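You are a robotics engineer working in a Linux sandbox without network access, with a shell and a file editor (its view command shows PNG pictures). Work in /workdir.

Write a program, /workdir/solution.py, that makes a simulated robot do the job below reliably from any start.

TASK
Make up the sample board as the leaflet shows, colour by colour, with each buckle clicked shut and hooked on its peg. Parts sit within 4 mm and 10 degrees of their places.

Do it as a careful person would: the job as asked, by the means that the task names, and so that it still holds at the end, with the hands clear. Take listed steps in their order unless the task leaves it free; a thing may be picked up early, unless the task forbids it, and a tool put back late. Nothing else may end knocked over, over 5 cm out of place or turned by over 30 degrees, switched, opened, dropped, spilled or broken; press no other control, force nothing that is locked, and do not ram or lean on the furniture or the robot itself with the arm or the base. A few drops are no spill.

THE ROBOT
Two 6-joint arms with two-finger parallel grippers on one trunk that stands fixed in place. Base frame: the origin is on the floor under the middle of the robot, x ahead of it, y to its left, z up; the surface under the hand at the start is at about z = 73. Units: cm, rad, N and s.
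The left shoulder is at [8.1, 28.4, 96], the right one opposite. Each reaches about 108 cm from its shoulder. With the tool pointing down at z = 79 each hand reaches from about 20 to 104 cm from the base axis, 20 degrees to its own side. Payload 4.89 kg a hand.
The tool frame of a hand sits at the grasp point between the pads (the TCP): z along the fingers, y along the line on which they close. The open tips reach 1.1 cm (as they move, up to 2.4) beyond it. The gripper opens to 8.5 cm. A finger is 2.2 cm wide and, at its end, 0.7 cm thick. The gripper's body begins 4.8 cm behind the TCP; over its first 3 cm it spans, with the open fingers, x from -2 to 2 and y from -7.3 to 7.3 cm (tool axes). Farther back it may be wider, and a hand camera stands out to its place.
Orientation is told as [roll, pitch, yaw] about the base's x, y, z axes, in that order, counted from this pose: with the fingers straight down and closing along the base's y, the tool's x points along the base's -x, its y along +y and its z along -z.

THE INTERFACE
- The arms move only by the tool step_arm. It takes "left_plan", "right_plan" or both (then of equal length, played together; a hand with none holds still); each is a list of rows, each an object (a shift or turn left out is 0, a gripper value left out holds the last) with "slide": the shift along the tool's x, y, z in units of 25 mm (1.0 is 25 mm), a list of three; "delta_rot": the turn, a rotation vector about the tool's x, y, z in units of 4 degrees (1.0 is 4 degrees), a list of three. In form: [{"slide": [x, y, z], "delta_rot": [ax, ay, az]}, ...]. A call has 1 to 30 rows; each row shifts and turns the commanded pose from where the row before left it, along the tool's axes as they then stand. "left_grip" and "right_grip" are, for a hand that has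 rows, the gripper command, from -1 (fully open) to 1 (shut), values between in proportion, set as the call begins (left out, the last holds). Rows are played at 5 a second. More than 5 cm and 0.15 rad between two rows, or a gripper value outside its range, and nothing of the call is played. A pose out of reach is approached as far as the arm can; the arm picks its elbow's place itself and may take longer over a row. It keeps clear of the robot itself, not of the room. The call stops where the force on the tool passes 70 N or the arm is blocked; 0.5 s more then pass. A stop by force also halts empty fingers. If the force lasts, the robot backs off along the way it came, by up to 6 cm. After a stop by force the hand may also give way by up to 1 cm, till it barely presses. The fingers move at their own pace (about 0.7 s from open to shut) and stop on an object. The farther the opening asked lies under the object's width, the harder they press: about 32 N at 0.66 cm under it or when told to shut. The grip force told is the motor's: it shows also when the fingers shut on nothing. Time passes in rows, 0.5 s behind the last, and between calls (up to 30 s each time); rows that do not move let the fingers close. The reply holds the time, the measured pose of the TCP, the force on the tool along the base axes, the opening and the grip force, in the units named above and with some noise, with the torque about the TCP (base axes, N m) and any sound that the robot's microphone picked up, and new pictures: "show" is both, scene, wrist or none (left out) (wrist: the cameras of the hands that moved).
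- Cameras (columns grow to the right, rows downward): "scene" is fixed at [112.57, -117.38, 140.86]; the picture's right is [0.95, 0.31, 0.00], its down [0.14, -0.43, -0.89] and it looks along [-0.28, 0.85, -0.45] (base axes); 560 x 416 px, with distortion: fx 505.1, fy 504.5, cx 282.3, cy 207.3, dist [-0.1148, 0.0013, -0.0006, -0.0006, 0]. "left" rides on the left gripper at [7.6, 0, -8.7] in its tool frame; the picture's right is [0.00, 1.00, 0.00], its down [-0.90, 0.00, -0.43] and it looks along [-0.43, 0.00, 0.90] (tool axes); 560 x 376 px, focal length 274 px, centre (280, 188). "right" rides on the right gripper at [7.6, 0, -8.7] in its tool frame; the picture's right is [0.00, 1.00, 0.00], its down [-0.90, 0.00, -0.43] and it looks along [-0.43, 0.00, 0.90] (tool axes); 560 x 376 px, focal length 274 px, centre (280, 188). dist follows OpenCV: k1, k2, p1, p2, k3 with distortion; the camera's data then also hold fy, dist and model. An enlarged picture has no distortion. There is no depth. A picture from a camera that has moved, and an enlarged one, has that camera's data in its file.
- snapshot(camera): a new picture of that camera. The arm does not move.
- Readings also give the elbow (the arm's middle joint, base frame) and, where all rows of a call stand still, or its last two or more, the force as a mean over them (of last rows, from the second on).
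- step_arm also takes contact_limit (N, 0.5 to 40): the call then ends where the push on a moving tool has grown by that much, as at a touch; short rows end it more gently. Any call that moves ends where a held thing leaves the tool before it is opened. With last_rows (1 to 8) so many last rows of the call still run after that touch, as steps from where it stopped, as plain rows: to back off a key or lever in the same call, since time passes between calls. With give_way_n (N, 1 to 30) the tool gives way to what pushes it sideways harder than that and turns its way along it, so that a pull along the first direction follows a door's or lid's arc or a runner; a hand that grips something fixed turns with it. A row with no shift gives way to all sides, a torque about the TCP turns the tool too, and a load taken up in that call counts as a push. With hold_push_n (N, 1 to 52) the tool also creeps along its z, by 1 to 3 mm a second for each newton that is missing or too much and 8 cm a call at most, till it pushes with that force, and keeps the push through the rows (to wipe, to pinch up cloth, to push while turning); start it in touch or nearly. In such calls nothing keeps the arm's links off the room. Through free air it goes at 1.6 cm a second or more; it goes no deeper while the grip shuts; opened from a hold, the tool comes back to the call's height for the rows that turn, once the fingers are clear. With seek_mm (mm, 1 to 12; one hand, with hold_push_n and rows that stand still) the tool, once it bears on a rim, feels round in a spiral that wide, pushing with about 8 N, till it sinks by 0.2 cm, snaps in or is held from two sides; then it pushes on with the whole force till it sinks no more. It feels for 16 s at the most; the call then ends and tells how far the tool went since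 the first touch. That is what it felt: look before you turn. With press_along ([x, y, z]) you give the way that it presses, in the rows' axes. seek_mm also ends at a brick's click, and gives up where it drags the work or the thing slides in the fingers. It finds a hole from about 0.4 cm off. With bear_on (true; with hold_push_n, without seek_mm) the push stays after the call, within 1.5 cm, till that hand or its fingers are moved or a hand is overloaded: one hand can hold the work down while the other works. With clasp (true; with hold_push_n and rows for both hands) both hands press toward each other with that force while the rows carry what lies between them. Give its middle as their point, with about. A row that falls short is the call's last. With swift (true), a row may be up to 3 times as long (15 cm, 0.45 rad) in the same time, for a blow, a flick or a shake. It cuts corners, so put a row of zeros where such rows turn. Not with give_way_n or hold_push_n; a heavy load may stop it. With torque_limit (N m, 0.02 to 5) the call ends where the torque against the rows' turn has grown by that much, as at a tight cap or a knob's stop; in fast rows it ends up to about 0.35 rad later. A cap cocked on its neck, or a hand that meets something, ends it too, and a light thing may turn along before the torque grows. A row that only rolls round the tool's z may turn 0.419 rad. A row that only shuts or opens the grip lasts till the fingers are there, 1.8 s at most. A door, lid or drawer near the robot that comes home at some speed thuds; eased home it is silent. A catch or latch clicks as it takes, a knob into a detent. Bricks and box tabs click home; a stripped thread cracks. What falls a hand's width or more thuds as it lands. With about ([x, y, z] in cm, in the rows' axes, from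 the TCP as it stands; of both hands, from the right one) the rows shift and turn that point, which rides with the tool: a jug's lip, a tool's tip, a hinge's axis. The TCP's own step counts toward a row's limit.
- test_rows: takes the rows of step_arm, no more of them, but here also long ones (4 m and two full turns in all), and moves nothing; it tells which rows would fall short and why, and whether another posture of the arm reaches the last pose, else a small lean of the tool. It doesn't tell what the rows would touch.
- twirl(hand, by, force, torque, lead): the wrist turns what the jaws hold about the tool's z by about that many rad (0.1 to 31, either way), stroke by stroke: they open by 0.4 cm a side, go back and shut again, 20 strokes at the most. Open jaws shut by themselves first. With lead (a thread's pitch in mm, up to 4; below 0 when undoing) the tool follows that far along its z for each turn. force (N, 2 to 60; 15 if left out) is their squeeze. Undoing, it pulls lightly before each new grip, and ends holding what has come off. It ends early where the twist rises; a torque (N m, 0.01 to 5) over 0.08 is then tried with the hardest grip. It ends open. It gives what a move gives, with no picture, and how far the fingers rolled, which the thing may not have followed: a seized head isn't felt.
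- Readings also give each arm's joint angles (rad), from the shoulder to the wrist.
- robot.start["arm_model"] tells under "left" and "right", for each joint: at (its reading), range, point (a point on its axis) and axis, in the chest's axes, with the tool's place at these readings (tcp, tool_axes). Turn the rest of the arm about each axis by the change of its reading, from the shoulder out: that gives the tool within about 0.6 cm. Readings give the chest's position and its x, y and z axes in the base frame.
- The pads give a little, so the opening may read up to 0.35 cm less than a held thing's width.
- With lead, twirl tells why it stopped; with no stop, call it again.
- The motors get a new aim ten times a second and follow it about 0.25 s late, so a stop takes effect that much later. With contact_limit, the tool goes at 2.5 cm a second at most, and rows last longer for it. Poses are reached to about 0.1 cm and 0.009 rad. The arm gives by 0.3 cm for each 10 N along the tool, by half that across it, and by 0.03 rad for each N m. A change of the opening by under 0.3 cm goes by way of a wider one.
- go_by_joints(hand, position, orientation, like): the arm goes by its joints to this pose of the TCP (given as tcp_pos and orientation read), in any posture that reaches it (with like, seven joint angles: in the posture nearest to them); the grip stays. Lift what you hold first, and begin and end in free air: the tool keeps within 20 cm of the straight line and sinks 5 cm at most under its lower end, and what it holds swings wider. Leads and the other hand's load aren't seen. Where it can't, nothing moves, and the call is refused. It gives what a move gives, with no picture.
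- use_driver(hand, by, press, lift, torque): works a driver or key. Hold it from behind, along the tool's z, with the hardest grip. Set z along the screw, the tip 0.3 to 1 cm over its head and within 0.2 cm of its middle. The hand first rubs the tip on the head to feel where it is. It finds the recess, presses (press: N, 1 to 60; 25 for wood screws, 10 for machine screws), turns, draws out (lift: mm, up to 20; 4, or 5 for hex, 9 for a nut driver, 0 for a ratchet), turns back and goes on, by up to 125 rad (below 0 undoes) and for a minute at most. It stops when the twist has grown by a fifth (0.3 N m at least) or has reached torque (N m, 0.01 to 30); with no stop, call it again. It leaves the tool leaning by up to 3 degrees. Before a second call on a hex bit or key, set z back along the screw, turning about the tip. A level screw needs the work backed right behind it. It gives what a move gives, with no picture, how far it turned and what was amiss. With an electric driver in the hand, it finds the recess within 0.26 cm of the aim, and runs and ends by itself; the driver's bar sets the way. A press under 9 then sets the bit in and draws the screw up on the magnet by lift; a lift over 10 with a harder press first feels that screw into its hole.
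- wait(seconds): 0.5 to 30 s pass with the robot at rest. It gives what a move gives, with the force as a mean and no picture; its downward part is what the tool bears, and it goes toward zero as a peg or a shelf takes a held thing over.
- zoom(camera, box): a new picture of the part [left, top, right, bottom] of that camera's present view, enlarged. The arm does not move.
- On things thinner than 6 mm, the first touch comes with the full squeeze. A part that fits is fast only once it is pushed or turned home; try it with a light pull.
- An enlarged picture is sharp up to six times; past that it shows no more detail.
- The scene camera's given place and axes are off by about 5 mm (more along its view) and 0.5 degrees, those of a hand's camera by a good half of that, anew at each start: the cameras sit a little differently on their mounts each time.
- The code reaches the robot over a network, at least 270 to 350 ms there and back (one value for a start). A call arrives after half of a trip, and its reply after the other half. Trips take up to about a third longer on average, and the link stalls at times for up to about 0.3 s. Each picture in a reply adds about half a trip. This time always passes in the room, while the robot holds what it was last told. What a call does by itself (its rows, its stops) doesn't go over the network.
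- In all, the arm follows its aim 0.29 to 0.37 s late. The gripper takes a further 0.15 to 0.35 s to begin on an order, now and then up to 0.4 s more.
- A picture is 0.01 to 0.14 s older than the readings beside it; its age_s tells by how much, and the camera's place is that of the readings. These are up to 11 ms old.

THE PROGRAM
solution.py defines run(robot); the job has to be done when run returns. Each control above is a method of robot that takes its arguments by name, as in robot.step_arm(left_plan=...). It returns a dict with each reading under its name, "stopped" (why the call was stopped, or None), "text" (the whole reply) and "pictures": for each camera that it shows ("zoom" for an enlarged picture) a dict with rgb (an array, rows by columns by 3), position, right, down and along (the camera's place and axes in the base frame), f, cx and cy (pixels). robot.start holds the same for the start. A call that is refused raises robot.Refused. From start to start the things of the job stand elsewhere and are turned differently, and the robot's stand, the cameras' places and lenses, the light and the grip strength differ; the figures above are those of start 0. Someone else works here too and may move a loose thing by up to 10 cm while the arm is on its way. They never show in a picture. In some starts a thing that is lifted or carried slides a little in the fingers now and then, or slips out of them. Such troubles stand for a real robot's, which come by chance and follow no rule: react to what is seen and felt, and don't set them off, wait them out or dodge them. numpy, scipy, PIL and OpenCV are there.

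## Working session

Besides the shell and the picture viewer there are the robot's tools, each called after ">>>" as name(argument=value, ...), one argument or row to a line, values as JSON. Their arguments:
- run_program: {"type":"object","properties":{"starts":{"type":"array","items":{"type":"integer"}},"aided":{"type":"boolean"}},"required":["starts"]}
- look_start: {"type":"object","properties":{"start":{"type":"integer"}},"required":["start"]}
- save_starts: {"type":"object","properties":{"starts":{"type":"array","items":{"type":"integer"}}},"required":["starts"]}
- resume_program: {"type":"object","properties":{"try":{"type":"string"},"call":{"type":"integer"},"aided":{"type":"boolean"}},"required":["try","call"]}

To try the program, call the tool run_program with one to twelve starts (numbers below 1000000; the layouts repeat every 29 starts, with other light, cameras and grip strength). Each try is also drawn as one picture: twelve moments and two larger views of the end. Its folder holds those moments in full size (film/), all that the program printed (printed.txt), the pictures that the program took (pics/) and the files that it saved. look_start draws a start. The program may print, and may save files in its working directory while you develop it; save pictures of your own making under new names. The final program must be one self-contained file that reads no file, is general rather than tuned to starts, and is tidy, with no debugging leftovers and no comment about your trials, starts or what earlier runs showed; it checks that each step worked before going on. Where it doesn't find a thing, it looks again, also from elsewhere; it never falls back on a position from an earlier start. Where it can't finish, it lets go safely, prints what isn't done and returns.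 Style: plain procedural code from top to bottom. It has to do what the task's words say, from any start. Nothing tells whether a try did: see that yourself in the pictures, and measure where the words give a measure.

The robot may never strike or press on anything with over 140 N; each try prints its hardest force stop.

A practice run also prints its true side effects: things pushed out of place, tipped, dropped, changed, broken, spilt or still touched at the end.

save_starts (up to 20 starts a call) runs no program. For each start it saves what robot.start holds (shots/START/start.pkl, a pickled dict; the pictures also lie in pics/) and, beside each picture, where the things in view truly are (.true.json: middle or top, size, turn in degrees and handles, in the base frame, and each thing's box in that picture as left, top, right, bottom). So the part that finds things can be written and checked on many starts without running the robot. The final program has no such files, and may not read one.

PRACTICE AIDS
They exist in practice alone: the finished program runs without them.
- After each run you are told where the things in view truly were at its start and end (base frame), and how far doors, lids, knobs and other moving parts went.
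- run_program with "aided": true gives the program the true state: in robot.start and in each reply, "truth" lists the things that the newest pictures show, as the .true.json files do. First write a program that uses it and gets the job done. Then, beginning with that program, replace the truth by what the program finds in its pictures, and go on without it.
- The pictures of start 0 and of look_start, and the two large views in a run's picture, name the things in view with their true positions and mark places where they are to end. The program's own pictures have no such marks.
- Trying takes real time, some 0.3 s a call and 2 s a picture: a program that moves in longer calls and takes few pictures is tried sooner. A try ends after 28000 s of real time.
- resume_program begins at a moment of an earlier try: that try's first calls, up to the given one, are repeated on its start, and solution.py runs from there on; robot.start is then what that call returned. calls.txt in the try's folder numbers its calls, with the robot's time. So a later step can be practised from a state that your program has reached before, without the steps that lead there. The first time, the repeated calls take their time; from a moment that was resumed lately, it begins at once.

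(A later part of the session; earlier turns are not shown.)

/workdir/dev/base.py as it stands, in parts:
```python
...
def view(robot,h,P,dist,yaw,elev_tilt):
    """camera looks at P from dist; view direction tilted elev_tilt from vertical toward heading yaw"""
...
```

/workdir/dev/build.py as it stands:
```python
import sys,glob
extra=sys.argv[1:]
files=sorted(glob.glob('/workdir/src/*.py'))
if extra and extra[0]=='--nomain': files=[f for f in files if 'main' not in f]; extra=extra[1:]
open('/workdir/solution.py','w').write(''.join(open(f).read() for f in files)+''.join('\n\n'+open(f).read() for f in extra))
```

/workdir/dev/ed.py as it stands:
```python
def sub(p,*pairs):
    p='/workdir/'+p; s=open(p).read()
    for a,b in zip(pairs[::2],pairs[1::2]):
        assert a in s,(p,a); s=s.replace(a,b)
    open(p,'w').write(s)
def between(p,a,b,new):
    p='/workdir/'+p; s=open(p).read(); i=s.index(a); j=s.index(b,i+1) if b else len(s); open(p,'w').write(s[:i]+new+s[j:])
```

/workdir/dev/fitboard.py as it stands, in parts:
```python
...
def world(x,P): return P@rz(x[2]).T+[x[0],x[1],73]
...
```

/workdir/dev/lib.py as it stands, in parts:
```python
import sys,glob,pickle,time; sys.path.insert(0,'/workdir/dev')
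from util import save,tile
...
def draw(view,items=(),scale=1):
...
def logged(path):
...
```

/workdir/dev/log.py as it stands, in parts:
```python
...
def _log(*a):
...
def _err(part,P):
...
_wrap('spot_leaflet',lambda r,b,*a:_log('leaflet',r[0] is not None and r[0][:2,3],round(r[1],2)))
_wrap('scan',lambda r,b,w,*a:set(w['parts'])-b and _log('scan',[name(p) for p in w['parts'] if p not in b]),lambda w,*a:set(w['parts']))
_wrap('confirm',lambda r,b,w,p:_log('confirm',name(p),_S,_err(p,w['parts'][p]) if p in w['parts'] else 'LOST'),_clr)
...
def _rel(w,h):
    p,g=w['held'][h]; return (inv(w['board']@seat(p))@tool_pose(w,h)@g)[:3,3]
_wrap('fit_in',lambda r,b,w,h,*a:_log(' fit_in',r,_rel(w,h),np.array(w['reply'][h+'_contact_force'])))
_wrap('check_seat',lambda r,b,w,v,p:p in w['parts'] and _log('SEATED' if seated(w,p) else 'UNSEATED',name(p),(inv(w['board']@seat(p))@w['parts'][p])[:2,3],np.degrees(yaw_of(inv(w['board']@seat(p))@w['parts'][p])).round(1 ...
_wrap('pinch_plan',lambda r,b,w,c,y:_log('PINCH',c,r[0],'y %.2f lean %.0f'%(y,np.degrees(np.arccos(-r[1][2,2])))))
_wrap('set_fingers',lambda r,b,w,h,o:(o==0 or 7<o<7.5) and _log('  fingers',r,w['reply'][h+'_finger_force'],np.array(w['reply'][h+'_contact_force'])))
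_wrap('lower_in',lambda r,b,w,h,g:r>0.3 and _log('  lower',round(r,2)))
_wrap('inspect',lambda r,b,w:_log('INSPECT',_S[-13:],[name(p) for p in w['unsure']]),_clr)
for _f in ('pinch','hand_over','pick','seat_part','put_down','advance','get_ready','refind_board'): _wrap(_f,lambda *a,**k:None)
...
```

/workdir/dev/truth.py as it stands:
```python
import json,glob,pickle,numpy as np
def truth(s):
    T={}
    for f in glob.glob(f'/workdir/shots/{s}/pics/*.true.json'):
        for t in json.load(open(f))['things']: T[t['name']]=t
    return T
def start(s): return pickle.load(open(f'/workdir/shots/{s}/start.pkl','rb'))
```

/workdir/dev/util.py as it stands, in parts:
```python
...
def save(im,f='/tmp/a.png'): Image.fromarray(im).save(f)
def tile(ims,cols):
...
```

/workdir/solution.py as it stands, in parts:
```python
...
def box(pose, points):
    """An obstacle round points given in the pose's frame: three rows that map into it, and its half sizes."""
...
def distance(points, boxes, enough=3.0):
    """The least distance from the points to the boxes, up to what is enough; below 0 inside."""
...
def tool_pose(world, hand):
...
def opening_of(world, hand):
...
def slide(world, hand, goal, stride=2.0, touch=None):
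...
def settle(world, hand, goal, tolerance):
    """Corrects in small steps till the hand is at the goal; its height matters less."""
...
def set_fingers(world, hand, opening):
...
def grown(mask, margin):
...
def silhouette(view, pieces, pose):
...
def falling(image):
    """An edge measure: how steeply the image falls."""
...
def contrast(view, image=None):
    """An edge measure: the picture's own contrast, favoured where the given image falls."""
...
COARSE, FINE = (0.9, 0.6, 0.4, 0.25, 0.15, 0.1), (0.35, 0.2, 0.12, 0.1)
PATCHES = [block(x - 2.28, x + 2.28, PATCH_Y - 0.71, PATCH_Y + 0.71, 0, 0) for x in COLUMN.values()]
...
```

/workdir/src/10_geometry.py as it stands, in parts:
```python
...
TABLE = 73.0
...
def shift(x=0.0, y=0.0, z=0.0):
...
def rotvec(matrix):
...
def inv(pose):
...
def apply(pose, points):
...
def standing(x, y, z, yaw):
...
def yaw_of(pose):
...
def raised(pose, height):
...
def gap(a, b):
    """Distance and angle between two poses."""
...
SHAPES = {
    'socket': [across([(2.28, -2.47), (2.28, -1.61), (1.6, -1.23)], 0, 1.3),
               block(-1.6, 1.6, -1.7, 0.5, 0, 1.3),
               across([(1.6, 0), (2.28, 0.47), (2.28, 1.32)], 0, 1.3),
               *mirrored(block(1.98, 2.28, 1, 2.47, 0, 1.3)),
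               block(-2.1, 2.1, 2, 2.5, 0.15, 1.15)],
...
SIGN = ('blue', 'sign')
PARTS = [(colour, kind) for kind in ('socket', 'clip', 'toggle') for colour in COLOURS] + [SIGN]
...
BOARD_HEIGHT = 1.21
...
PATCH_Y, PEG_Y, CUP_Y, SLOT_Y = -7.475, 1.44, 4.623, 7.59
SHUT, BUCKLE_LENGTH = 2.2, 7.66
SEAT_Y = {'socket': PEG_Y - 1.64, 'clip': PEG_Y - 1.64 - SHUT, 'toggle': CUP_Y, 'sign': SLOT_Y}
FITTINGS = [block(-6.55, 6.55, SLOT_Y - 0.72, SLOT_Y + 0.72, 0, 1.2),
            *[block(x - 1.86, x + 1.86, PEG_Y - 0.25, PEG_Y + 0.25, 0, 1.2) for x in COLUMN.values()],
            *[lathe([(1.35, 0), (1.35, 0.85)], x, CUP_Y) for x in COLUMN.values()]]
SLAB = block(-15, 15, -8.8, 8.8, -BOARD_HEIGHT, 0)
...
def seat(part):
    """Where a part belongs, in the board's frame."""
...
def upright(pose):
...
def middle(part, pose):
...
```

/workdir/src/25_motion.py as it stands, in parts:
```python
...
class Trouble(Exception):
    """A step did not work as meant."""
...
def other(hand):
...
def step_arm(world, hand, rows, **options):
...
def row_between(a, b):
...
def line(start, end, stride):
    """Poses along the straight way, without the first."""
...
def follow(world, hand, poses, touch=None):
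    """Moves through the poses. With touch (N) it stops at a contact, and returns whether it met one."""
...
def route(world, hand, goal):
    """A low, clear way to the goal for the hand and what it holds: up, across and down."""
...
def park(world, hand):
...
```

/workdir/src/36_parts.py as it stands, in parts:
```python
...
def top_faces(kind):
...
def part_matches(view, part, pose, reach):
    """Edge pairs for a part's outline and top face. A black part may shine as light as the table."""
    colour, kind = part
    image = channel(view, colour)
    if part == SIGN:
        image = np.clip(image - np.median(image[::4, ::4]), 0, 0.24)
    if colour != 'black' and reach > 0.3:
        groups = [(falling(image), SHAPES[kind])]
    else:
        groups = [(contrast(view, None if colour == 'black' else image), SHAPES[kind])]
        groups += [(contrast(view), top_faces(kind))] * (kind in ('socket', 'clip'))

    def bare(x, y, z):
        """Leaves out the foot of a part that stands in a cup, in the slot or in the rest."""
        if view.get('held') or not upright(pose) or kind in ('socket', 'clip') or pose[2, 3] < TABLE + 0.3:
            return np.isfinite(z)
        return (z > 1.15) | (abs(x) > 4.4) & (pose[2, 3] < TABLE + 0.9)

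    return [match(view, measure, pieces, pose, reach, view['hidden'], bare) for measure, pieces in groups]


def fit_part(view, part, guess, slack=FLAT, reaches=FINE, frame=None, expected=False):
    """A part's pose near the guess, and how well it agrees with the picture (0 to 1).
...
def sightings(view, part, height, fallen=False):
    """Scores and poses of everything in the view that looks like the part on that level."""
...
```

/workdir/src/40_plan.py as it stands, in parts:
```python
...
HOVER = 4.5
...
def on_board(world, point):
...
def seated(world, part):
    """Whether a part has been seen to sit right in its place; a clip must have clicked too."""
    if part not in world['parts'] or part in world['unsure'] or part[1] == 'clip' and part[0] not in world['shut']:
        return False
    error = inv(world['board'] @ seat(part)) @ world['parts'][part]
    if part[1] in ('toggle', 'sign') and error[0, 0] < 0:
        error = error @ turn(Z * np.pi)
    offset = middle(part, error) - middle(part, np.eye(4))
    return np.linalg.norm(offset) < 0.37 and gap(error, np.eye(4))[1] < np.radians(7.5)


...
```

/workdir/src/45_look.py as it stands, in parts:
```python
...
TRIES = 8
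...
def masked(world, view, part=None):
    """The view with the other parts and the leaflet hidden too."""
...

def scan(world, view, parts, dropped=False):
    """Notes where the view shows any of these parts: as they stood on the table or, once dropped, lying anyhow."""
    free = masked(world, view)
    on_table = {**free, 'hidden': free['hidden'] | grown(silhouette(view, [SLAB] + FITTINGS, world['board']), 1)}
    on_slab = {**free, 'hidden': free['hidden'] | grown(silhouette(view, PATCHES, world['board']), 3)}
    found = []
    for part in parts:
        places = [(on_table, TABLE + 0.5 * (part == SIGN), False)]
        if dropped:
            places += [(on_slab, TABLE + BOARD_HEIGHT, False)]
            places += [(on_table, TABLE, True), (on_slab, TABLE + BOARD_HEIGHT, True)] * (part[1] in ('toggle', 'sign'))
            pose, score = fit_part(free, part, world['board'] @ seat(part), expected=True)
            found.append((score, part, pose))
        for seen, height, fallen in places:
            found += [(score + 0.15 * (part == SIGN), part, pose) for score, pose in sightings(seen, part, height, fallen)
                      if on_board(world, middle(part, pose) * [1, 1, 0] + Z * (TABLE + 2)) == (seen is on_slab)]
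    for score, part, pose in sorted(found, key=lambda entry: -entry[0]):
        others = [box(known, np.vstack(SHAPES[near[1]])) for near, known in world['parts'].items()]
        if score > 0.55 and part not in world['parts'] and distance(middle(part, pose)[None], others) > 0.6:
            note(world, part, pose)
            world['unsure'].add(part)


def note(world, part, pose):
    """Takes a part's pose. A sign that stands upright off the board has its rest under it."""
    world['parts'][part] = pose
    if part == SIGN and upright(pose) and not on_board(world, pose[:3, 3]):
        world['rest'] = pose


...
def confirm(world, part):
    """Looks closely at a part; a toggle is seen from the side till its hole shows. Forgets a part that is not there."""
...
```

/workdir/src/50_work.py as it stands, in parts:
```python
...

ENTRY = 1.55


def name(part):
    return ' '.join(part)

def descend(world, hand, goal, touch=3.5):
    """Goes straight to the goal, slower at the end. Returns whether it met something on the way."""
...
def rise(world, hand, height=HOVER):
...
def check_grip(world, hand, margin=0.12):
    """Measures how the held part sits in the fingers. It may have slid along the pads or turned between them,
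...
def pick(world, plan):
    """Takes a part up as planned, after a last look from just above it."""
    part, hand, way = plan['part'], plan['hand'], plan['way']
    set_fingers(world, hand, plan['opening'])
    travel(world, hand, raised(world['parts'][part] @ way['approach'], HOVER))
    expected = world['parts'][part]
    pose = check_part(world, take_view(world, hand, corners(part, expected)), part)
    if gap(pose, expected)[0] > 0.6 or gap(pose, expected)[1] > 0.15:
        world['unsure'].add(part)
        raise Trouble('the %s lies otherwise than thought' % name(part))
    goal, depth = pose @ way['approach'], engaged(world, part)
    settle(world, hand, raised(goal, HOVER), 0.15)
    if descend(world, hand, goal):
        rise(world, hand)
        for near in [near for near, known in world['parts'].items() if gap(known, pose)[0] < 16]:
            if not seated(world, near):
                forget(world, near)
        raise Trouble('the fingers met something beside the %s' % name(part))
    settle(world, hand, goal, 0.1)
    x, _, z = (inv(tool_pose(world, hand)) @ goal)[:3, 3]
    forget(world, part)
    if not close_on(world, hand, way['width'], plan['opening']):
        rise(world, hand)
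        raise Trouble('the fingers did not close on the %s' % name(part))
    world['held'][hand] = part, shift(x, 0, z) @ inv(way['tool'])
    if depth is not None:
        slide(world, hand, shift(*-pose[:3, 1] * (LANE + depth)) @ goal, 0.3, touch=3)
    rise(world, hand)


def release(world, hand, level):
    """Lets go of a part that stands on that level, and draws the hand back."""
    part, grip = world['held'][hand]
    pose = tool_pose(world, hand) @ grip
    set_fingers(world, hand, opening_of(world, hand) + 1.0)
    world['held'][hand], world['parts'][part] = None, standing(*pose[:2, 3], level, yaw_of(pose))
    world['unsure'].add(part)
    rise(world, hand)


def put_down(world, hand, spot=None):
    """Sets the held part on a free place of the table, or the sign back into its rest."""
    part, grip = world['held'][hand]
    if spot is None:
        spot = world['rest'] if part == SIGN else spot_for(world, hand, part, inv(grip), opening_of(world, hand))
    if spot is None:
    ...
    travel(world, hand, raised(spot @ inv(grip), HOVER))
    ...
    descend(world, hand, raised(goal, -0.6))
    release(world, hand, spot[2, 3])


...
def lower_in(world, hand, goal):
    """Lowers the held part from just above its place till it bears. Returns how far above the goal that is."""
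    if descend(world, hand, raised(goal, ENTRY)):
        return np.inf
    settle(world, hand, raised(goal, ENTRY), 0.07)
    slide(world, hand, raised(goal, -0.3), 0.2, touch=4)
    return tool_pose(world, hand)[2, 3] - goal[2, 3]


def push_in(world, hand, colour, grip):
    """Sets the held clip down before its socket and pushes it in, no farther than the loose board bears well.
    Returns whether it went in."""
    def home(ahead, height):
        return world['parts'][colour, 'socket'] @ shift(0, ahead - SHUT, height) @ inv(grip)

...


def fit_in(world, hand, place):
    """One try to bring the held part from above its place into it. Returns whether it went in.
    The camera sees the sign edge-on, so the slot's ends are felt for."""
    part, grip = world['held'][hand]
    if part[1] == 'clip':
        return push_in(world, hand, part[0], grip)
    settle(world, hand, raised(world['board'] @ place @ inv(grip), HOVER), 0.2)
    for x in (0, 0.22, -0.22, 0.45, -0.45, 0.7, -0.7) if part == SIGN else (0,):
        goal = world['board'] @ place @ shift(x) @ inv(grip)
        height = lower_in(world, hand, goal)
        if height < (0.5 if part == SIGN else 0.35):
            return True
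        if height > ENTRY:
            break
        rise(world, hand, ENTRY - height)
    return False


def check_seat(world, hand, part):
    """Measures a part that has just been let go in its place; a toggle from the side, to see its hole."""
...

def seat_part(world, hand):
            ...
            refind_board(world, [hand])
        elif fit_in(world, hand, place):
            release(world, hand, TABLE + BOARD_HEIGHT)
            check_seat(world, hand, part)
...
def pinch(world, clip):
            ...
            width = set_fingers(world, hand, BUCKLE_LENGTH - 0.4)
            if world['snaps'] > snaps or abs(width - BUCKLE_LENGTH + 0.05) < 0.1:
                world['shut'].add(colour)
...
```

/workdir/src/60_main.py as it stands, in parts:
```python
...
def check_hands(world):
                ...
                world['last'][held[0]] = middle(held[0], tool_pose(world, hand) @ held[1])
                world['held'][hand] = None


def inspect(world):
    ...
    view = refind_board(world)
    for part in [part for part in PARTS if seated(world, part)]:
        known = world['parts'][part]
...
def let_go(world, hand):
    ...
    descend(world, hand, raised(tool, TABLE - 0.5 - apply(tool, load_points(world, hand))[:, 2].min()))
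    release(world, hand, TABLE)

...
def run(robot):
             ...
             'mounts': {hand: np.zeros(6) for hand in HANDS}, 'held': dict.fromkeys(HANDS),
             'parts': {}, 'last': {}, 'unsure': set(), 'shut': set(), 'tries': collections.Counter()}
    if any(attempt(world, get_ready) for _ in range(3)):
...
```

View /tmp/a.png

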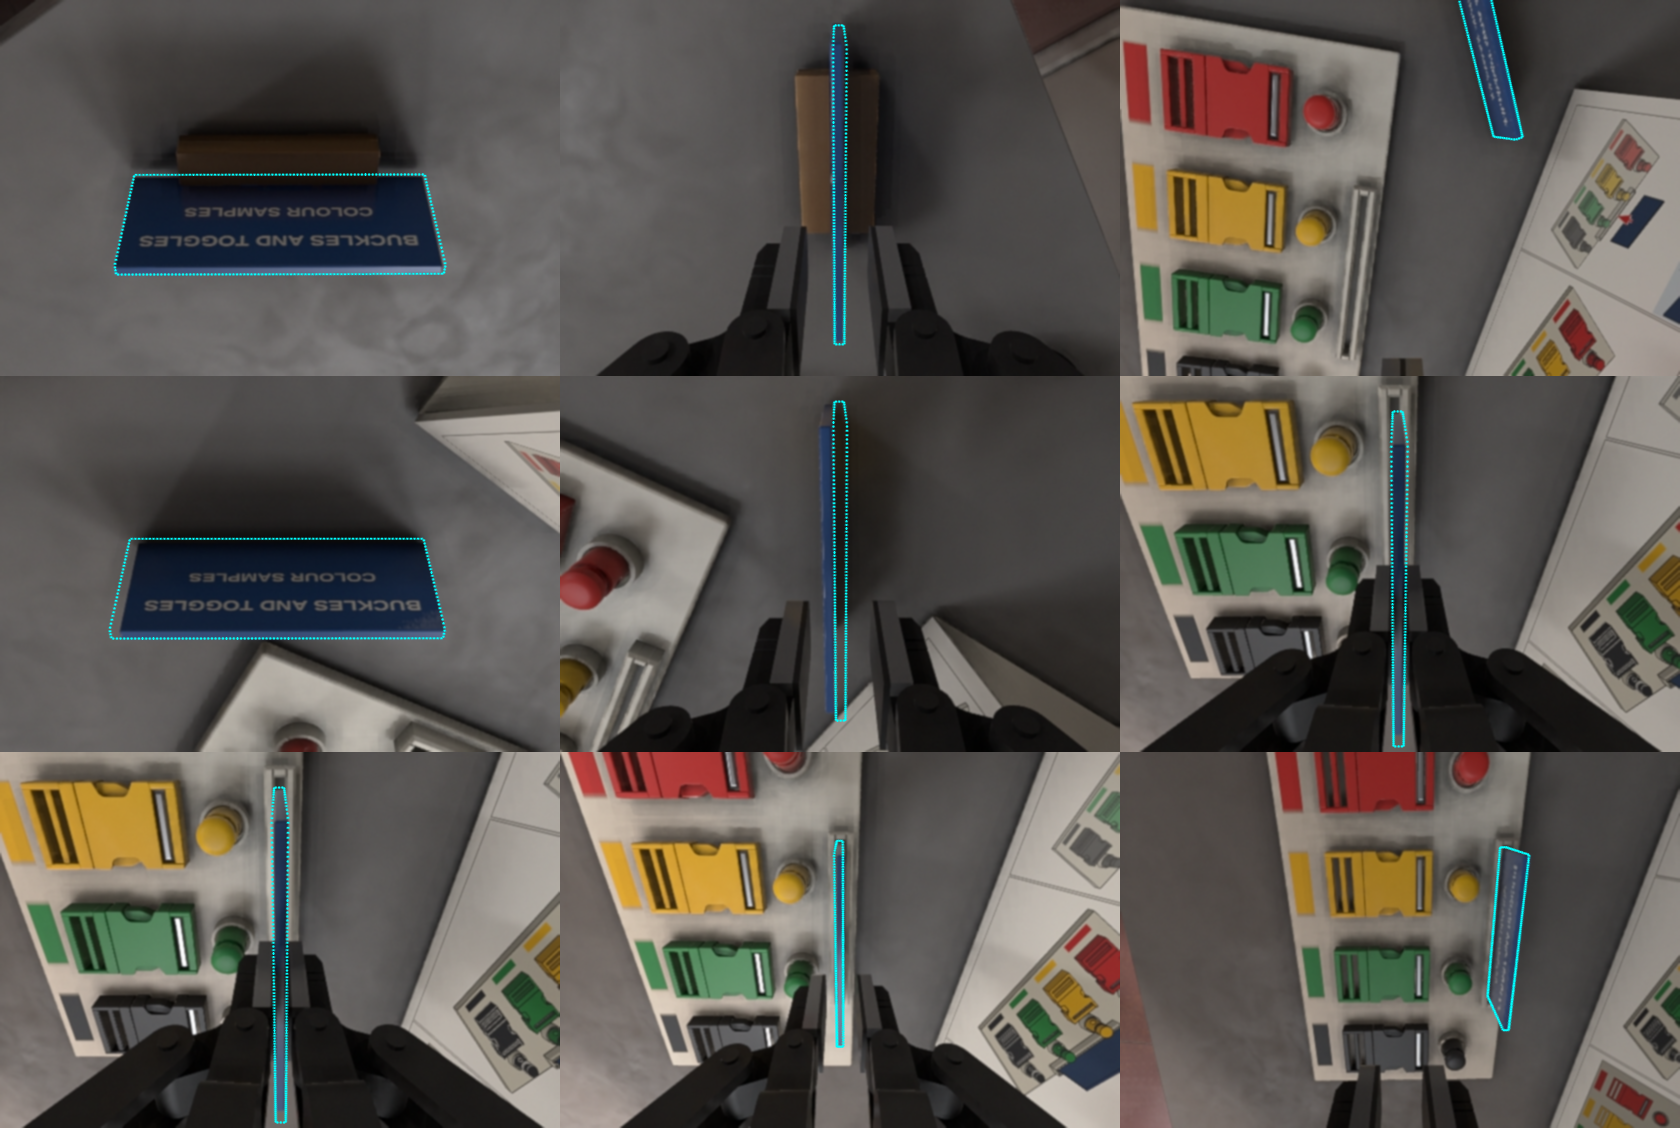

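```bash
cd /workdir && cat > /tmp/e.py <<'E'
import sys; sys.path.insert(0,'/workdir/dev')
from ed import *
sub('src/10_geometry.py',"2.2, 7.66","2.2, 7.72")
sub('src/36_parts.py',"""    if colour != 'black' and reach > 0.3:
        groups = [(falling(image), SHAPES[kind])]
    else:
        groups = [(contrast(view, None if colour == 'black' else image), SHAPES[kind])]
""","""    edge_on = part == SIGN and upright(pose) and abs(apply(inv(pose), view['pose'][:3, 3])[1]) < 1.2
    pieces = top_faces(kind) if edge_on else SHAPES[kind]
    if colour != 'black' and reach > 0.3:
        groups = [(falling(image), pieces)]
    else:
        groups = [(contrast(view, None if colour == 'black' else image), pieces)]
""")
sub('src/45_look.py',"""        places = [(on_table, TABLE + 0.5 * (part == SIGN), False)]
""","""        places = [(on_table, TABLE + 0.5 * (part == SIGN and part not in world['slipped']), False)]
""","""            pose, score = fit_part(free, part, world['board'] @ seat(part), expected=True)
            found.append((score, part, pose))
""","""            homes = [world['board'] @ seat(part)] + [world['rest']] * 1 if part == SIGN and 'rest' in world else [world['board'] @ seat(part)]
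""","if part == SIGN and upright(pose) and not on_board(world, pose[:3, 3]):","if part == SIGN and upright(pose) and abs(pose[2, 3] - TABLE - 0.5) < 0.2:",
"A sign that stands upright off the board has its rest under it.","A sign that stands just clear of the table has its rest under it.")
between('src/45_look.py','def scan(','def note(','''def scan(world, view, parts, dropped=False):
    """Notes where the view shows any of these parts: as they stood on the table or, once dropped, lying anyhow."""
    free = masked(world, view)
    on_table = {**free, 'hidden': free['hidden'] | grown(silhouette(view, [SLAB] + FITTINGS, world['board']), 1)}
    on_slab = {**free, 'hidden': free['hidden'] | grown(silhouette(view, PATCHES, world['board']), 3)}
    found = []
    for part in parts:
        places, homes = [(on_table, TABLE + 0.5 * (part == SIGN and part not in world['slipped']), False)], []
        if dropped:
            places += [(on_slab, TABLE + BOARD_HEIGHT, False)]
            places += [(on_table, TABLE, True), (on_slab, TABLE + BOARD_HEIGHT, True)] * (part[1] in ('toggle', 'sign'))
            homes = [world['board'] @ seat(part)] + ([world['rest']] if part == SIGN and 'rest' in world else [])
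        for home in homes:
            pose, score = fit_part(masked(world, view, part), part, home, expected=True)
            found.append((score + 0.1, part, pose))
        for seen, height, fallen in places:
            found += [(score + 0.15 * (part == SIGN), part, pose) for score, pose in sightings(seen, part, height, fallen)
                      if on_board(world, middle(part, pose) * [1, 1, 0] + Z * (TABLE + 2)) == (seen is on_slab)]
    for score, part, pose in sorted(found, key=lambda entry: -entry[0]):
        others = [box(known, np.vstack(SHAPES[near[1]])) for near, known in world['parts'].items() if near[0] != part[0]]
        if score > 0.55 and part not in world['parts'] and distance(middle(part, pose)[None], others) > 0.6:
            note(world, part, pose)
            world['unsure'].add(part)


''')
sub('src/45_look.py',"""        others = [box(known, np.vstack(SHAPES[near[1]])) for near, known in world['parts'].items() if near[0] != part[0]]
        if score > 0.55 and part not in world['parts'] and distance(middle(part, pose)[None], others) > 0.6:
""","""        others = [box(known, np.vstack(SHAPES[near[1]])) for near, known in world['parts'].items()]
        vacant = on_board(world, pose[:3, 3]) or distance(middle(part, pose)[None], others) > 0.6
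        if score > 0.55 and part not in world['parts'] and vacant:
""")
sub('src/40_plan.py',"gap(error, np.eye(4))[1] < np.radians(7.5)","gap(error, np.eye(4))[1] < np.radians(5 if part[1] == 'toggle' else 7.5)")
between('src/50_work.py','def release(','def put_down(','''def release(world, hand, place):
    """Lets go of a part that stands in the place, and draws the hand back."""
    part = world['held'][hand][0]
    set_fingers(world, hand, opening_of(world, hand) + 1.0)
    world['held'][hand], world['parts'][part] = None, place
    world['unsure'].add(part)
    rise(world, hand)


''')
between('src/50_work.py','def fit_in(','def check_seat(','''def fit_in(world, hand, place):
    """Brings the held part from above its place into it, feeling round a little where it bears on a rim.
    Returns whether it went in."""
    part, grip = world['held'][hand]
    settle(world, hand, raised(place @ inv(grip), HOVER), 0.2)
    for offset in FEELING[part[1]]:
        height = lower_in(world, hand, shift(*place[:3, :2] @ offset) @ place @ inv(grip))
        if height < (0.5 if part == SIGN else 0.35):
            return True
        if height > ENTRY + 0.5:
            break
        rise(world, hand, max(0.3, ENTRY - height))
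    return False


''')
sub('src/50_work.py',"release(world, hand, spot[2, 3])","release(world, hand, spot)",
"        elif fit_in(world, hand, place):\n            release(world, hand, TABLE + BOARD_HEIGHT)","        elif push_in(world, hand) if part[1] == 'clip' else fit_in(world, hand, world['board'] @ place):\n            release(world, hand, world['board'] @ place)",
"def push_in(world, hand, colour, grip):","def push_in(world, hand):","""    def home(ahead, height):
""","""    (colour, _), grip = world['held'][hand]

    def home(ahead, height):
""",
"ENTRY = 1.55\n","""ENTRY = 1.55
FEELING = {'socket': ((0, 0), (0, 0.2), (0, -0.2)),
           'toggle': ((0, 0), (0, 0.14), (0.14, 0), (0, -0.14), (-0.14, 0)),
           'sign': ((0, 0), (0.22, 0), (-0.22, 0), (0, 0.14), (0, -0.14), (0.45, 0), (-0.45, 0), (0.7, 0), (-0.7, 0))}
""","""    if descend(world, hand, raised(goal, ENTRY)):
        return np.inf
    settle(world, hand, raised(goal, ENTRY), 0.07)
    slide(world, hand, raised(goal, -0.3), 0.2, touch=4)
""","""    if not descend(world, hand, raised(goal, ENTRY)):
        settle(world, hand, raised(goal, ENTRY), 0.07)
        slide(world, hand, raised(goal, -0.3), 0.2, touch=4)
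""","abs(width - BUCKLE_LENGTH + 0.05) < 0.1","abs(width - BUCKLE_LENGTH) < 0.1")
sub('src/60_main.py',"                world['held'][hand] = None\n","                world['slipped'].add(held[0])\n                world['held'][hand] = None\n",
"'shut': set(), 'tries'","'slipped': set(), 'shut': set(),\n             'tries'",
"    release(world, hand, TABLE)","    release(world, hand, tool_pose(world, hand) @ world['held'][hand][1])",
"for part in [part for part in PARTS if seated(world, part)]:","for part in [part for part in PARTS if seated(world, part) and part != SIGN]:",
"            world['unsure'].add(part)\n\n\ndef attempt","            world['unsure'].add(part)\n    if seated(world, SIGN):\n        confirm(world, SIGN)\n\n\ndef attempt")
sub('dev/log.py',"_log(' fit_in',r,_rel(w,h),np.array(w['reply'][h+'_contact_force'])))","_log(' fit_in',r,_rel(w,h)))\n_wrap('push_in',lambda r,b,w,h,*a:_log(' push_in',r,_rel(w,h),np.array(w['reply'][h+'_contact_force'])))","_S[-13:]","_S[-13:]",
"(o==0 or 7<o<7.5) and","(o==0 and 0 or 7<o<7.5) and")
E
python3 /tmp/e.py; cat > dev/names.py <<'E'
import ast,builtins
src=open('/workdir/solution.py').read(); t=ast.parse(src)
g=set(dir(builtins))
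for n in ast.walk(t):
    if isinstance(n,(ast.FunctionDef,ast.ClassDef,ast.ExceptHandler)): g.add(n.name)
    if isinstance(n,ast.Name) and isinstance(n.ctx,ast.Store): g.add(n.id)
    if isinstance(n,ast.arg): g.add(n.arg)
    if isinstance(n,ast.alias): g.add(n.asname or n.name)
used={n.id for n in ast.walk(t) if isinstance(n,ast.Name) and isinstance(n.ctx,ast.Load)}
top={n.name for n in t.body if isinstance(n,ast.FunctionDef)}|{x.id for n in t.body if isinstance(n,ast.Assign) for y in n.targets for x in ast.walk(y) if isinstance(x,ast.Name)}
print('undefined',used-g,'unused',top-used-{'run'},'long',[i+1 for i,l in enumerate(src.split('\n')) if len(l)>120][:20])
E
cat > /tmp/t.py <<'E'
import sys; sys.path.insert(0,'/workdir/dev')
from lib import *
import lib
D=logged('016_start3')
for i in (87,90,95):
    v,w=D['views'][i]; P=w['parts'][SIGN]
    if i==90: P=w['parts'][SIGN]=standing(56.70,60.30,73,yaw_of(P))
    print(i,P[:3,3]); S=[]
    for dx in (0,0.3,-0.3):
        q,s=fit_part(masked(w,v,SIGN),SIGN,P@shift(dx),(0.3,0.5,1e-3,0.1,1e-4,0.1),COARSE[1:],P,True); print('  ',(inv(P)@q)[:3,3],np.degrees(rotvec(inv(P)@q)).round(1),round(s,2))
for i in (92,94):
    v,w=D['views'][i]; lib.take_view=lambda *a:v; g=w['held']['left'][1]
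    S=[]; f0=lib.fit_part
    def fp(*a,**k): r=f0(*a,**k); S.append(round(r[1],2)); return r
    lib.fit_part=fp; lib.check_grip(w,'left'); lib.fit_part=f0
    print(i,S,(inv(g)@w['held']['left'][1])[:3,3],np.degrees(rotvec(inv(g)@w['held']['left'][1])))
E
OMP_NUM_THREADS=1 python3 /tmp/t.py; python3 dev/build.py; python3 dev/names.py
```

```text
87 [41.957 60.252 73.5  ]
   [-0.16 -0.03 -0.  ] [0.4 0.  0.1] 0.82
   [ 0.3   -0.028  0.   ] [0.4 0.  0.1] 0.77
   [-0.177 -0.032 -0.   ] [0.3 0.  0.2] 0.67
90 [56.7 60.3 73. ]
   [-0.051 -0.014  0.   ] [-0.2  0.  -0.2] 0.79
   [-0.048 -0.014  0.   ] [-0.1 -0.  -0.1] 0.75
   [-0.055 -0.01   0.   ] [-0.1  0.  -0.1] 0.78
95 [73.66  56.392 74.21 ]
   [-0.025 -0.021 -0.   ] [0.3 0.  0.8] 0.7
   [-0.012 -0.024  0.   ] [0.2 0.  0.8] 0.74
   [-0.034 -0.019 -0.   ] [0.3 0.  0.8] 0.7
92 [np.float64(0.6), np.float64(0.86)] [-0.507 -0.014  0.037] [0.167 3.907 0.367]
94 [np.float64(0.61), np.float64(0.9)] [ 0.069  0.    -0.494] [-0.009  0.366 -0.234]
undefined set() unused set() long [550, 697, 700, 784, 844, 865, 1084, 1265, 1304, 1321, 1325, 1556]
```

```bash
cd /workdir && cat > dev/drop.py <<'E'
_DROPS=DROPS
_travel=travel
def travel(world,hand,goal):
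    h=world['held'][hand]
    if h and _DROPS.get(h[0]):
        frac=_DROPS[h[0]].pop(0)
        if not world['held'][other(hand)]: park(world,other(hand))
        P=[tool_pose(world,hand)]+route(world,hand,goal); k=max(1,int(len(P)*frac))
        follow(world,hand,P[1:k])
        Q=[tool_pose(world,hand)]+P[k:k+2]; Q=[Q[0]]+line(Q[0],Q[-1],1.5)[:3]
        step_arm(world,hand,[row_between(a,b) for a,b in zip(Q,Q[1:])],**{hand+'_grip':float(np.clip(1-(opening_of(world,hand)+0.8)/4.27,-1,1))})
        step_arm(world,hand,[{}]*5); set_fingers(world,hand,0); _log('DROP',name(h[0]),tool_pose(world,hand)[:3,3])
        raise Trouble('test drop')
    _travel(world,hand,goal)
def due(world):
    return [p for p in _DROPS if not seated(world,p) and world['tries'][p]<TRIES][:1]
def inspect(world): pass
E
cat > /tmp/cfg.py <<'E'
DROPS={('red','toggle'):[0.4],('black','toggle'):[0.5],('yellow','socket'):[0.5],('black','socket'):[0.8],('green','socket'):[0.95],('green','toggle'):[0.8]}
E
python3 - <<'E'
import sys; sys.path.insert(0,'/workdir/dev')
from ed import *
sub('dev/log.py',"_log('scan',[name(p) for p in w['parts'] if p not in b])","_log('scan',[name(p)+(' '+_err(p,w['parts'][p]) if p in w['last'] else '') for p in w['parts'] if p not in b])")
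E
python3 dev/build.py dev/log.py /tmp/cfg.py dev/drop.py
```

```text
(no output)
```

>>> run_program(
  starts=[1],
  aided=true,
)

```text
start 1: the program ran to its end; ended at 905 s after 423 calls; force stops 0; side effects: none; picture: runs/017_start1/film.png
truly, at the start (base frame, cm): sample board middle [78.3, -13.7, 74.2], turned -34.0 degrees; red buckle socket middle [105.1, -29.1, 73.6], turned -38.0 degrees; red cord toggle middle [98.4, -24.3, 74.7], turned 66.0 degrees; yellow buckle socket middle [71.2, 10.0, 73.6], turned -85.0 degrees; yellow cord toggle middle [73.1, -31.1, 74.7], turned 142.0 degrees; green buckle socket middle [102.2, -19.1, 73.6], turned -43.0 degrees; green cord toggle middle [56.7, -15.1, 74.7], turned 28.0 degrees; black buckle socket middle [45.1, 4.3, 73.6], turned -66.0 degrees; black cord toggle middle [87.1, -1.8, 74.7], turned -143.0 degrees; blue sign middle [65.9, 20.1, 76.5], turned 13.0 degrees; red buckle clip middle [59.5, -1.2, 73.6], turned -46.0 degrees; yellow buckle clip middle [90.2, -32.8, 73.6], turned -35.0 degrees; green buckle clip middle [50.5, -7.8, 73.6], turned -33.0 degrees; black buckle clip middle [76.7, -36.5, 73.6], turned -52.0 degrees; sign rest middle [65.9, 20.1, 73.7], turned 13.0 degrees; green webbing roll middle [77.3, 31.3, 76.7], turned 45.0 degrees
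truly, at the end (base frame, cm): sample board middle [78.3, -13.7, 74.2], turned -34.0 degrees; red buckle socket middle [105.1, -29.1, 73.6], turned -38.0 degrees; red cord toggle middle [86.5, -14.7, 75.1], turned 46.0 degrees; yellow buckle socket middle [74.7, 1.5, 74.4], turned -53.0 degrees; yellow cord toggle middle [73.1, -31.1, 74.7], turned 142.0 degrees; green buckle socket middle [102.2, -19.1, 73.6], turned -43.0 degrees; green cord toggle middle [56.7, -15.1, 74.7], turned 28.0 degrees; black buckle socket middle [86.8, -20.1, 75.4], turned -35.0 degrees; black cord toggle middle [87.1, -1.8, 74.7], turned -143.0 degrees; blue sign middle [65.9, 20.1, 76.5], turned 13.0 degrees; red buckle clip middle [59.5, -1.2, 73.6], turned -46.0 degrees; yellow buckle clip middle [90.2, -32.8, 73.6], turned -35.0 degrees; green buckle clip middle [50.5, -7.8, 73.6], turned -33.0 degrees; black buckle clip middle [76.7, -36.5, 73.6], turned -52.0 degrees
o its place as it is held
the black socket does not go into its place as it is held
the black socket does not go into its place as it is held
the black socket does not go into its place as it is held
the black socket does not go into its place as it is held
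the black socket does not go into its place as it is held
the black socket does not go into its place as it is held
the black socket does not go into its place as it is held
the black socket does not go into its place as it is held
the black socket does not go into its place as it is held
the black socket does not go into its place as it is held
the black socket does not go into its place as it is held
the black socket does not go into its place as it is held
the black socket does not go into its place as it is held
the black socket does not go into its place as it is held
the black socket does not go into its place as it is held
the black socket does not go into its place as it is held
the black socket does not go into its place as it is held
the black socket does not go into its place as it is held
the black socket does not go into its place as it is held
the black socket does not go into its place as it is held
the black socket does not go into its place as it is held
the black socket does not go into its place as it is held
the black socket does not go into its place as it is held
the black socket does not go into its place as it is held
the black socket does not go into its place as it is held
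the black socket does not go into its place as it is held
the black socket does not go into its place as it is held
the black socket does not go into its place as it is held
the black socket does not go into its place as it is held
the black socket does not go into its place as it is held
the black socket does not go into its place as it is held
the black socket does not go into its place as it is held
the black socket does not go into its place as it is held
the black socket does not go into its place as it is held
the black socket does not go into its place as it is held
the black socket does not go into its place as it is held
the black socket does not go into its place as it is held
the black socket does not go into its place as it is held
the black socket does not go into its place as it is held
no free place for the black socket
Not done: red socket, yellow socket, green socket, black socket, red clip, yellow clip, green clip, black clip, red toggle, yellow toggle, green toggle, black toggle, blue sign
```

```bash
cd /workdir; grep -v "settle\| touch\| board \[0.[6-9]" runs/017_start1/log.txt | cut -c1-150 | awk '!s[substr($0,17)]++' | head -80
```

```text
   8.2 c4 v0 leaflet [91.71 -1.7 ] 0.78
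  31.8 c16 v4 cal right 0.02 [ 78.26 -13.75] -34.03
  66.4 c30 v8 cal left 0.036 [ 78.29 -13.77] -33.68
  83.2 c35 v9 scan ['red socket', 'red toggle', 'yellow clip', 'green socket']
  94.0 c38 v10 scan ['black clip', 'yellow toggle']
 100.9 c41 v11 confirm black clip [0.79] err [-0.05  0.03  0.05] yaw -1 tilt 90/0
 105.8 c44 v12 scan ['green toggle']
 113.2 c47 v13 scan ['black socket', 'green clip', 'red clip']
 120.9 c50 v14 confirm black socket [0.87, 0.43, 0.5] err [ 0.   -0.01  0.05] yaw -0 tilt 90/0
 125.8 c53 v15 scan ['blue sign', 'yellow socket']
 144.0 c60 v17 scan ['black toggle']
 160.2 c65 v18 confirm black toggle [0.0] LOST
 172.7 c71 v20 scan ['black toggle err [-8.67 -3.36  0.46] yaw 19 tilt 0/90']
 180.0 c74 v21 confirm black toggle [0.55, 0.69] err [-8.82 -2.94  0.46] yaw 19 tilt 0/90
 185.1 c77 v22 confirm red toggle [0.99] err [-0.03 -0.03 -0.  ] yaw -0 tilt 0/0
 185.1 c77 v22 PLAN ('red toggle', 'right', 'cost 0.6 lean 10', False, False) 0.3s
 192.8 c82 v23  part red toggle [0.93] moved [ 0.   -0.02] err [-0.02 -0.05 -0.  ] yaw -0 tilt 0/0
 216.1 c93 v23 DROP red toggle [ 87.63 -13.82  81.99]
 216.1 c93 v23 TROUBLE seat_part test drop
 222.0 c97 v24 scan ['red toggle err [-0.03  0.01  0.06] yaw 1 tilt 91/90']
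 226.0 c100 v25 confirm red toggle [0.92, 0.59] err [-0.06 -0.01  0.06] yaw 1 tilt 91/90
 226.0 c100 v25 PLAN None 1.5s
 226.0 c100 v25 TROUBLE advance no hand can take: red toggle
 231.0 c103 v26 confirm red toggle [0.87, 0.64] err [-0.05  0.01  0.06] yaw 1 tilt 91/90
 231.0 c103 v26 PLAN None 1.4s
 231.0 c103 v26 PLAN ('black toggle', 'right', 'cost 1.6 lean 40', array([55.09,  9.51]), False) 0.6s
 242.9 c108 v27  part black toggle [0.67] moved [-0.34  0.6 ] err [-9.17 -2.36  0.46] yaw 19 tilt 0/90
 242.9 c108 v27 TROUBLE pick the black toggle lies otherwise than thought
 254.3 c114 v29 confirm black toggle [0.51, 0.49, 0.62, 0.51] err [-8.86 -2.58  0.46] yaw 21 tilt 0/90
 254.3 c114 v29 PLAN ('black toggle', 'right', 'cost 1.4 lean 40', array([55.09,  9.51]), False) 0.8s
 265.6 c119 v30 TROUBLE check_part the black toggle is not where it should be
 272.1 c122 v31 scan ['black toggle err [-3.95 -9.8   1.21] yaw -37 tilt 0/0']
 301.7 c135 v35 confirm black toggle [0.37, 0.35, 0.48, 0.51] LOST
 306.1 c138 v36 scan ['black toggle err [  0.66 -14.02   1.21] yaw -37 tilt 0/0']
 315.1 c141 v37 confirm black toggle [0.24] LOST
 321.5 c144 v38 scan ['black toggle err [  2.45 -14.8    1.21] yaw -37 tilt 0/0']
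 330.0 c147 v39 confirm black toggle [0.23] LOST
 343.0 c153 v41 scan ['black toggle err [-10.39  -7.41   1.21] yaw -37 tilt 0/0']
 367.6 c163 v44 confirm black toggle [0.38, 0.31, 0.21] LOST
 373.1 c166 v45 scan ['black toggle err [-45.76  20.26  -0.75] yaw 8 tilt 0/90']
 387.4 c170 v46 confirm black toggle [0.69, 0.73] err [-45.93  20.09  -0.75] yaw 7 tilt 0/90
 387.4 c170 v46 PLAN None 1.1s
 387.4 c170 v46 TROUBLE advance no hand can take: black toggle
 392.1 c173 v47 confirm black toggle [0.69, 0.69] err [-46.4   19.91  -0.75] yaw 8 tilt 0/90
 392.1 c173 v47 PLAN None 1.2s
 392.1 c173 v47 PLAN ('yellow socket', 'left', 'cost 0.0 lean 0', False, False) 0.0s
 401.8 c178 v48  part yellow socket [0.95, 0.43, 0.72] moved [-0.09  0.02] err [-0.07  0.01  0.05] yaw 0 tilt 90/0
 423.7 c188 v48 DROP yellow socket [75.29 -2.11 80.56]
 423.7 c188 v48 TROUBLE seat_part test drop
 436.8 c195 v50 confirm black toggle [0.69, 0.71] err [-46.68  19.64  -0.75] yaw 9 tilt 0/90
 466.2 c208 v54 scan ['yellow socket err [-0.22  0.1  -0.85] yaw -6 tilt 69/0']
 466.2 c208 v54 PLAN ('yellow socket', 'right', 'cost 1.7 lean 5', False, False) 0.3s
 476.0 c213 v55 TROUBLE check_part the yellow socket is not where it should be
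 485.1 c219 v57 scan ['yellow socket err [-0.04  0.   -0.85] yaw -1 tilt 69/0']
 485.1 c219 v57 PLAN ('yellow socket', 'right', 'cost 1.1 lean 0', False, False) 0.3s
 502.3 c230 v60 scan ['yellow socket err [-0.07  0.   -0.85] yaw -1 tilt 69/0']
 502.3 c230 v60 PLAN ('yellow socket', 'right', 'cost 1.2 lean 0', False, False) 0.3s
 519.7 c241 v63 scan ['yellow socket err [-0.09 -0.01 -0.85] yaw -1 tilt 69/0']
 536.8 c252 v66 scan ['yellow socket err [-0.07 -0.01 -0.85] yaw -1 tilt 69/0']
 536.8 c252 v66 PLAN ('yellow socket', 'right', 'cost 1.2 lean 0', False, False) 0.2s
 553.9 c263 v69 scan ['yellow socket err [-0.06  0.02 -0.85] yaw -1 tilt 69/0']
 562.2 c268 v70  part yellow socket [0.3, 0.5, 0.25] moved [-0.03  0.01] err [-0.07  0.04 -0.85] yaw -1 tilt 69/0
 562.2 c268 v70 TROUBLE pick the yellow socket lies otherwise than thought
 568.7 c273 v71 PLAN ('black socket', 'right', 'cost 0.2 lean 0', False, False) 0.1s
 577.2 c278 v72  part black socket [0.92] moved [-0.05 -0.01] err [-0.05 -0.02  0.05] yaw -0 tilt 90/0
 602.1 c288 v72 DROP black socket [ 81.8  -14.94  81.23]
 608.0 c292 v73 scan ['black socket err [ 0.03  0.07 -0.74] yaw 2 tilt 85/0']
 616.5 c295 v74 confirm black socket [0.67, 0.36, 0.47] err [ 0.05  0.08 -0.74] yaw 2 tilt 85/0
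 616.5 c295 v74 PLAN ('black socket', 'right', 'cost 2.1 lean 50', False, False) 0.2s
 628.9 c300 v75  part black socket [0.59] moved [-0.03  0.2 ] err [ 0.02  0.27 -0.74] yaw 1 tilt 85/0
 650.2 c312 v77  grip 0.52 0.61 slid [0.07 0.04 0.03] [-0.1 -0.   0. ] err [ 0.14  0.18 -0.59] yaw 1 tilt 85/0
 659.8 c315 v77  fit_in True [ 0.04 -0.15 -0.21]
 667.1 c320 v78 TROUBLE check_part the black socket is not where it should be
 675.5 c323 v79 scan ['black socket err [ 0.22  0.05 -0.54] yaw -3 tilt 103/0']
 682.1 c326 v80 confirm black socket [0.66, 0.35, 0.28] err [ 0.08 -0.04 -0.54] yaw -1 tilt 103/0
 692.9 c331 v81  part black socket [0.55] moved [-0.05  0.01] err [ 0.03 -0.03 -0.54] yaw -1 tilt 103/0
 710.1 c341 v83  grip 0.54 0.95 slid [ 0.21 -0.01 -0.53] [-0.  14.1 -0. ] err [-0.02  0.04 -0.02] yaw 0 tilt 104/14
 722.5 c346 v83   lower 0.76
 728.0 c349 v83   lower 1.03
 733.6 c352 v83   lower 0.95
```

```bash
cd /workdir && for d in 013_start0 013_start10 013_start19 013_start3 014_start0 014_start3 015_start0 015_start3 016_start3 017_start1; do echo $d $(stat -c %y runs/$d/solution.py | cut -c12-19) $(stat -c %y runs/$d/log.txt 2>/dev/null| cut -c12-19) $(ls runs/$d/pics | wc -l) $(ls -tr runs/$d/pics | head -1 | xargs -I{} stat -c %y runs/$d/pics/{} | cut -c12-19) $(ls -t runs/$d/pics | head -1 | xargs -I{} stat -c %y runs/$d/pics/{} | cut -c12-19) $(tail -1 runs/$d/calls.txt); done; grep -v "settle\| touch\| board \[0.[6-9]" runs/017_start1/log.txt | cut -c1-150 | awk '!s[substr($0,17)]++' | sed -n '81,110p'
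```

```text
013_start0 21:51:50 30 00:00:00 00:00:00 45 116.5 s step_arm
013_start10 21:51:50 70 00:00:00 00:00:00 110 252.5 s zoom
013_start19 21:51:53 44 00:00:00 00:00:00 58 127.3 s zoom
013_start3 21:51:51 52 00:00:00 00:00:00 73 158.6 s zoom
014_start0 22:01:12 22:18:50 172 00:00:00 00:00:00 376 768.1 s step_arm
014_start3 22:01:12 22:23:56 110 00:00:00 00:00:00 425 764.1 s step_arm
015_start0 22:30:40 22:53:04 208 00:00:00 00:00:00 581 1148.3 s step_arm
015_start3 22:30:40 22:50:56 164 00:00:00 00:00:00 468 878.6 s step_arm
016_start3 23:11:31 23:36:42 210 00:00:00 00:00:00 543 1047.8 s step_arm
017_start1 23:57:29 00:20:10 174 00:00:00 00:00:00 423 905.1 s step_arm
 735.2 c353 v83  fit_in False [ 0.12 -0.27  1.53]
 737.5 c354 v83 TROUBLE seat_part the black socket does not go into its place as it is held
 739.6 c355 v83 TROUBLE put_down no free place for the black socket
 905.1 c423 v83 END 
red socket [41.63  2.4  -1.26] yaw -4 tilt 90 
yellow socket [-7.88 10.77 -0.46] yaw -19 tilt 71 
green socket [19.23  9.07 -1.26] yaw -9 tilt 90 
black socket [-0.07  0.19  5.04] yaw 0 tilt 104 
red clip [-11.78   2.23  -1.26] yaw -12 tilt 90 
yellow clip [24.15 -6.8  -1.26] yaw -1 tilt 90 
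green clip [-29.95  -8.27  -1.26] yaw 1 tilt 90 
black clip [  0.62 -17.42  -1.26] yaw -18 tilt 90 
red toggle [18.13 -1.01 -0.81] yaw 74 tilt 91 
yellow toggle [  9.02 -21.96  -1.21] yaw -4 tilt 0 
green toggle [-20.72 -17.86  -1.21] yaw 62 tilt 0 
black toggle [-10.16  10.16  -1.21] yaw 71 tilt 0 
blue sign [-29.18  13.5   -0.71] yaw 47 tilt 0
```

```bash
cd /workdir && cat > /tmp/t.py <<'E'
import sys; sys.path.insert(0,'/workdir/dev')
from lib import *
D=logged('017_start1'); ims=[]
for i in (16,17,18,20,21,24,55,74,80):
    v,w=D['views'][i]; w2=D['views'][i+1][1]
    it=[(SHAPES[p[1]],P) for p,P in w2['parts'].items() if p in (('black','toggle'),('yellow','socket'),('black','socket'),('red','toggle'))]
    if i in(16,17,20): it.append((SHAPES['toggle'],shift(87.1,-1.8,73)))
    im=draw(v,it); cv2.putText(im,str(i),(5,20),0,.7,(255,255,0),2); ims.append(im)
save(tile(ims,3))
E
OMP_NUM_THREADS=1 python3 /tmp/t.py
```

```text
(no output)
```

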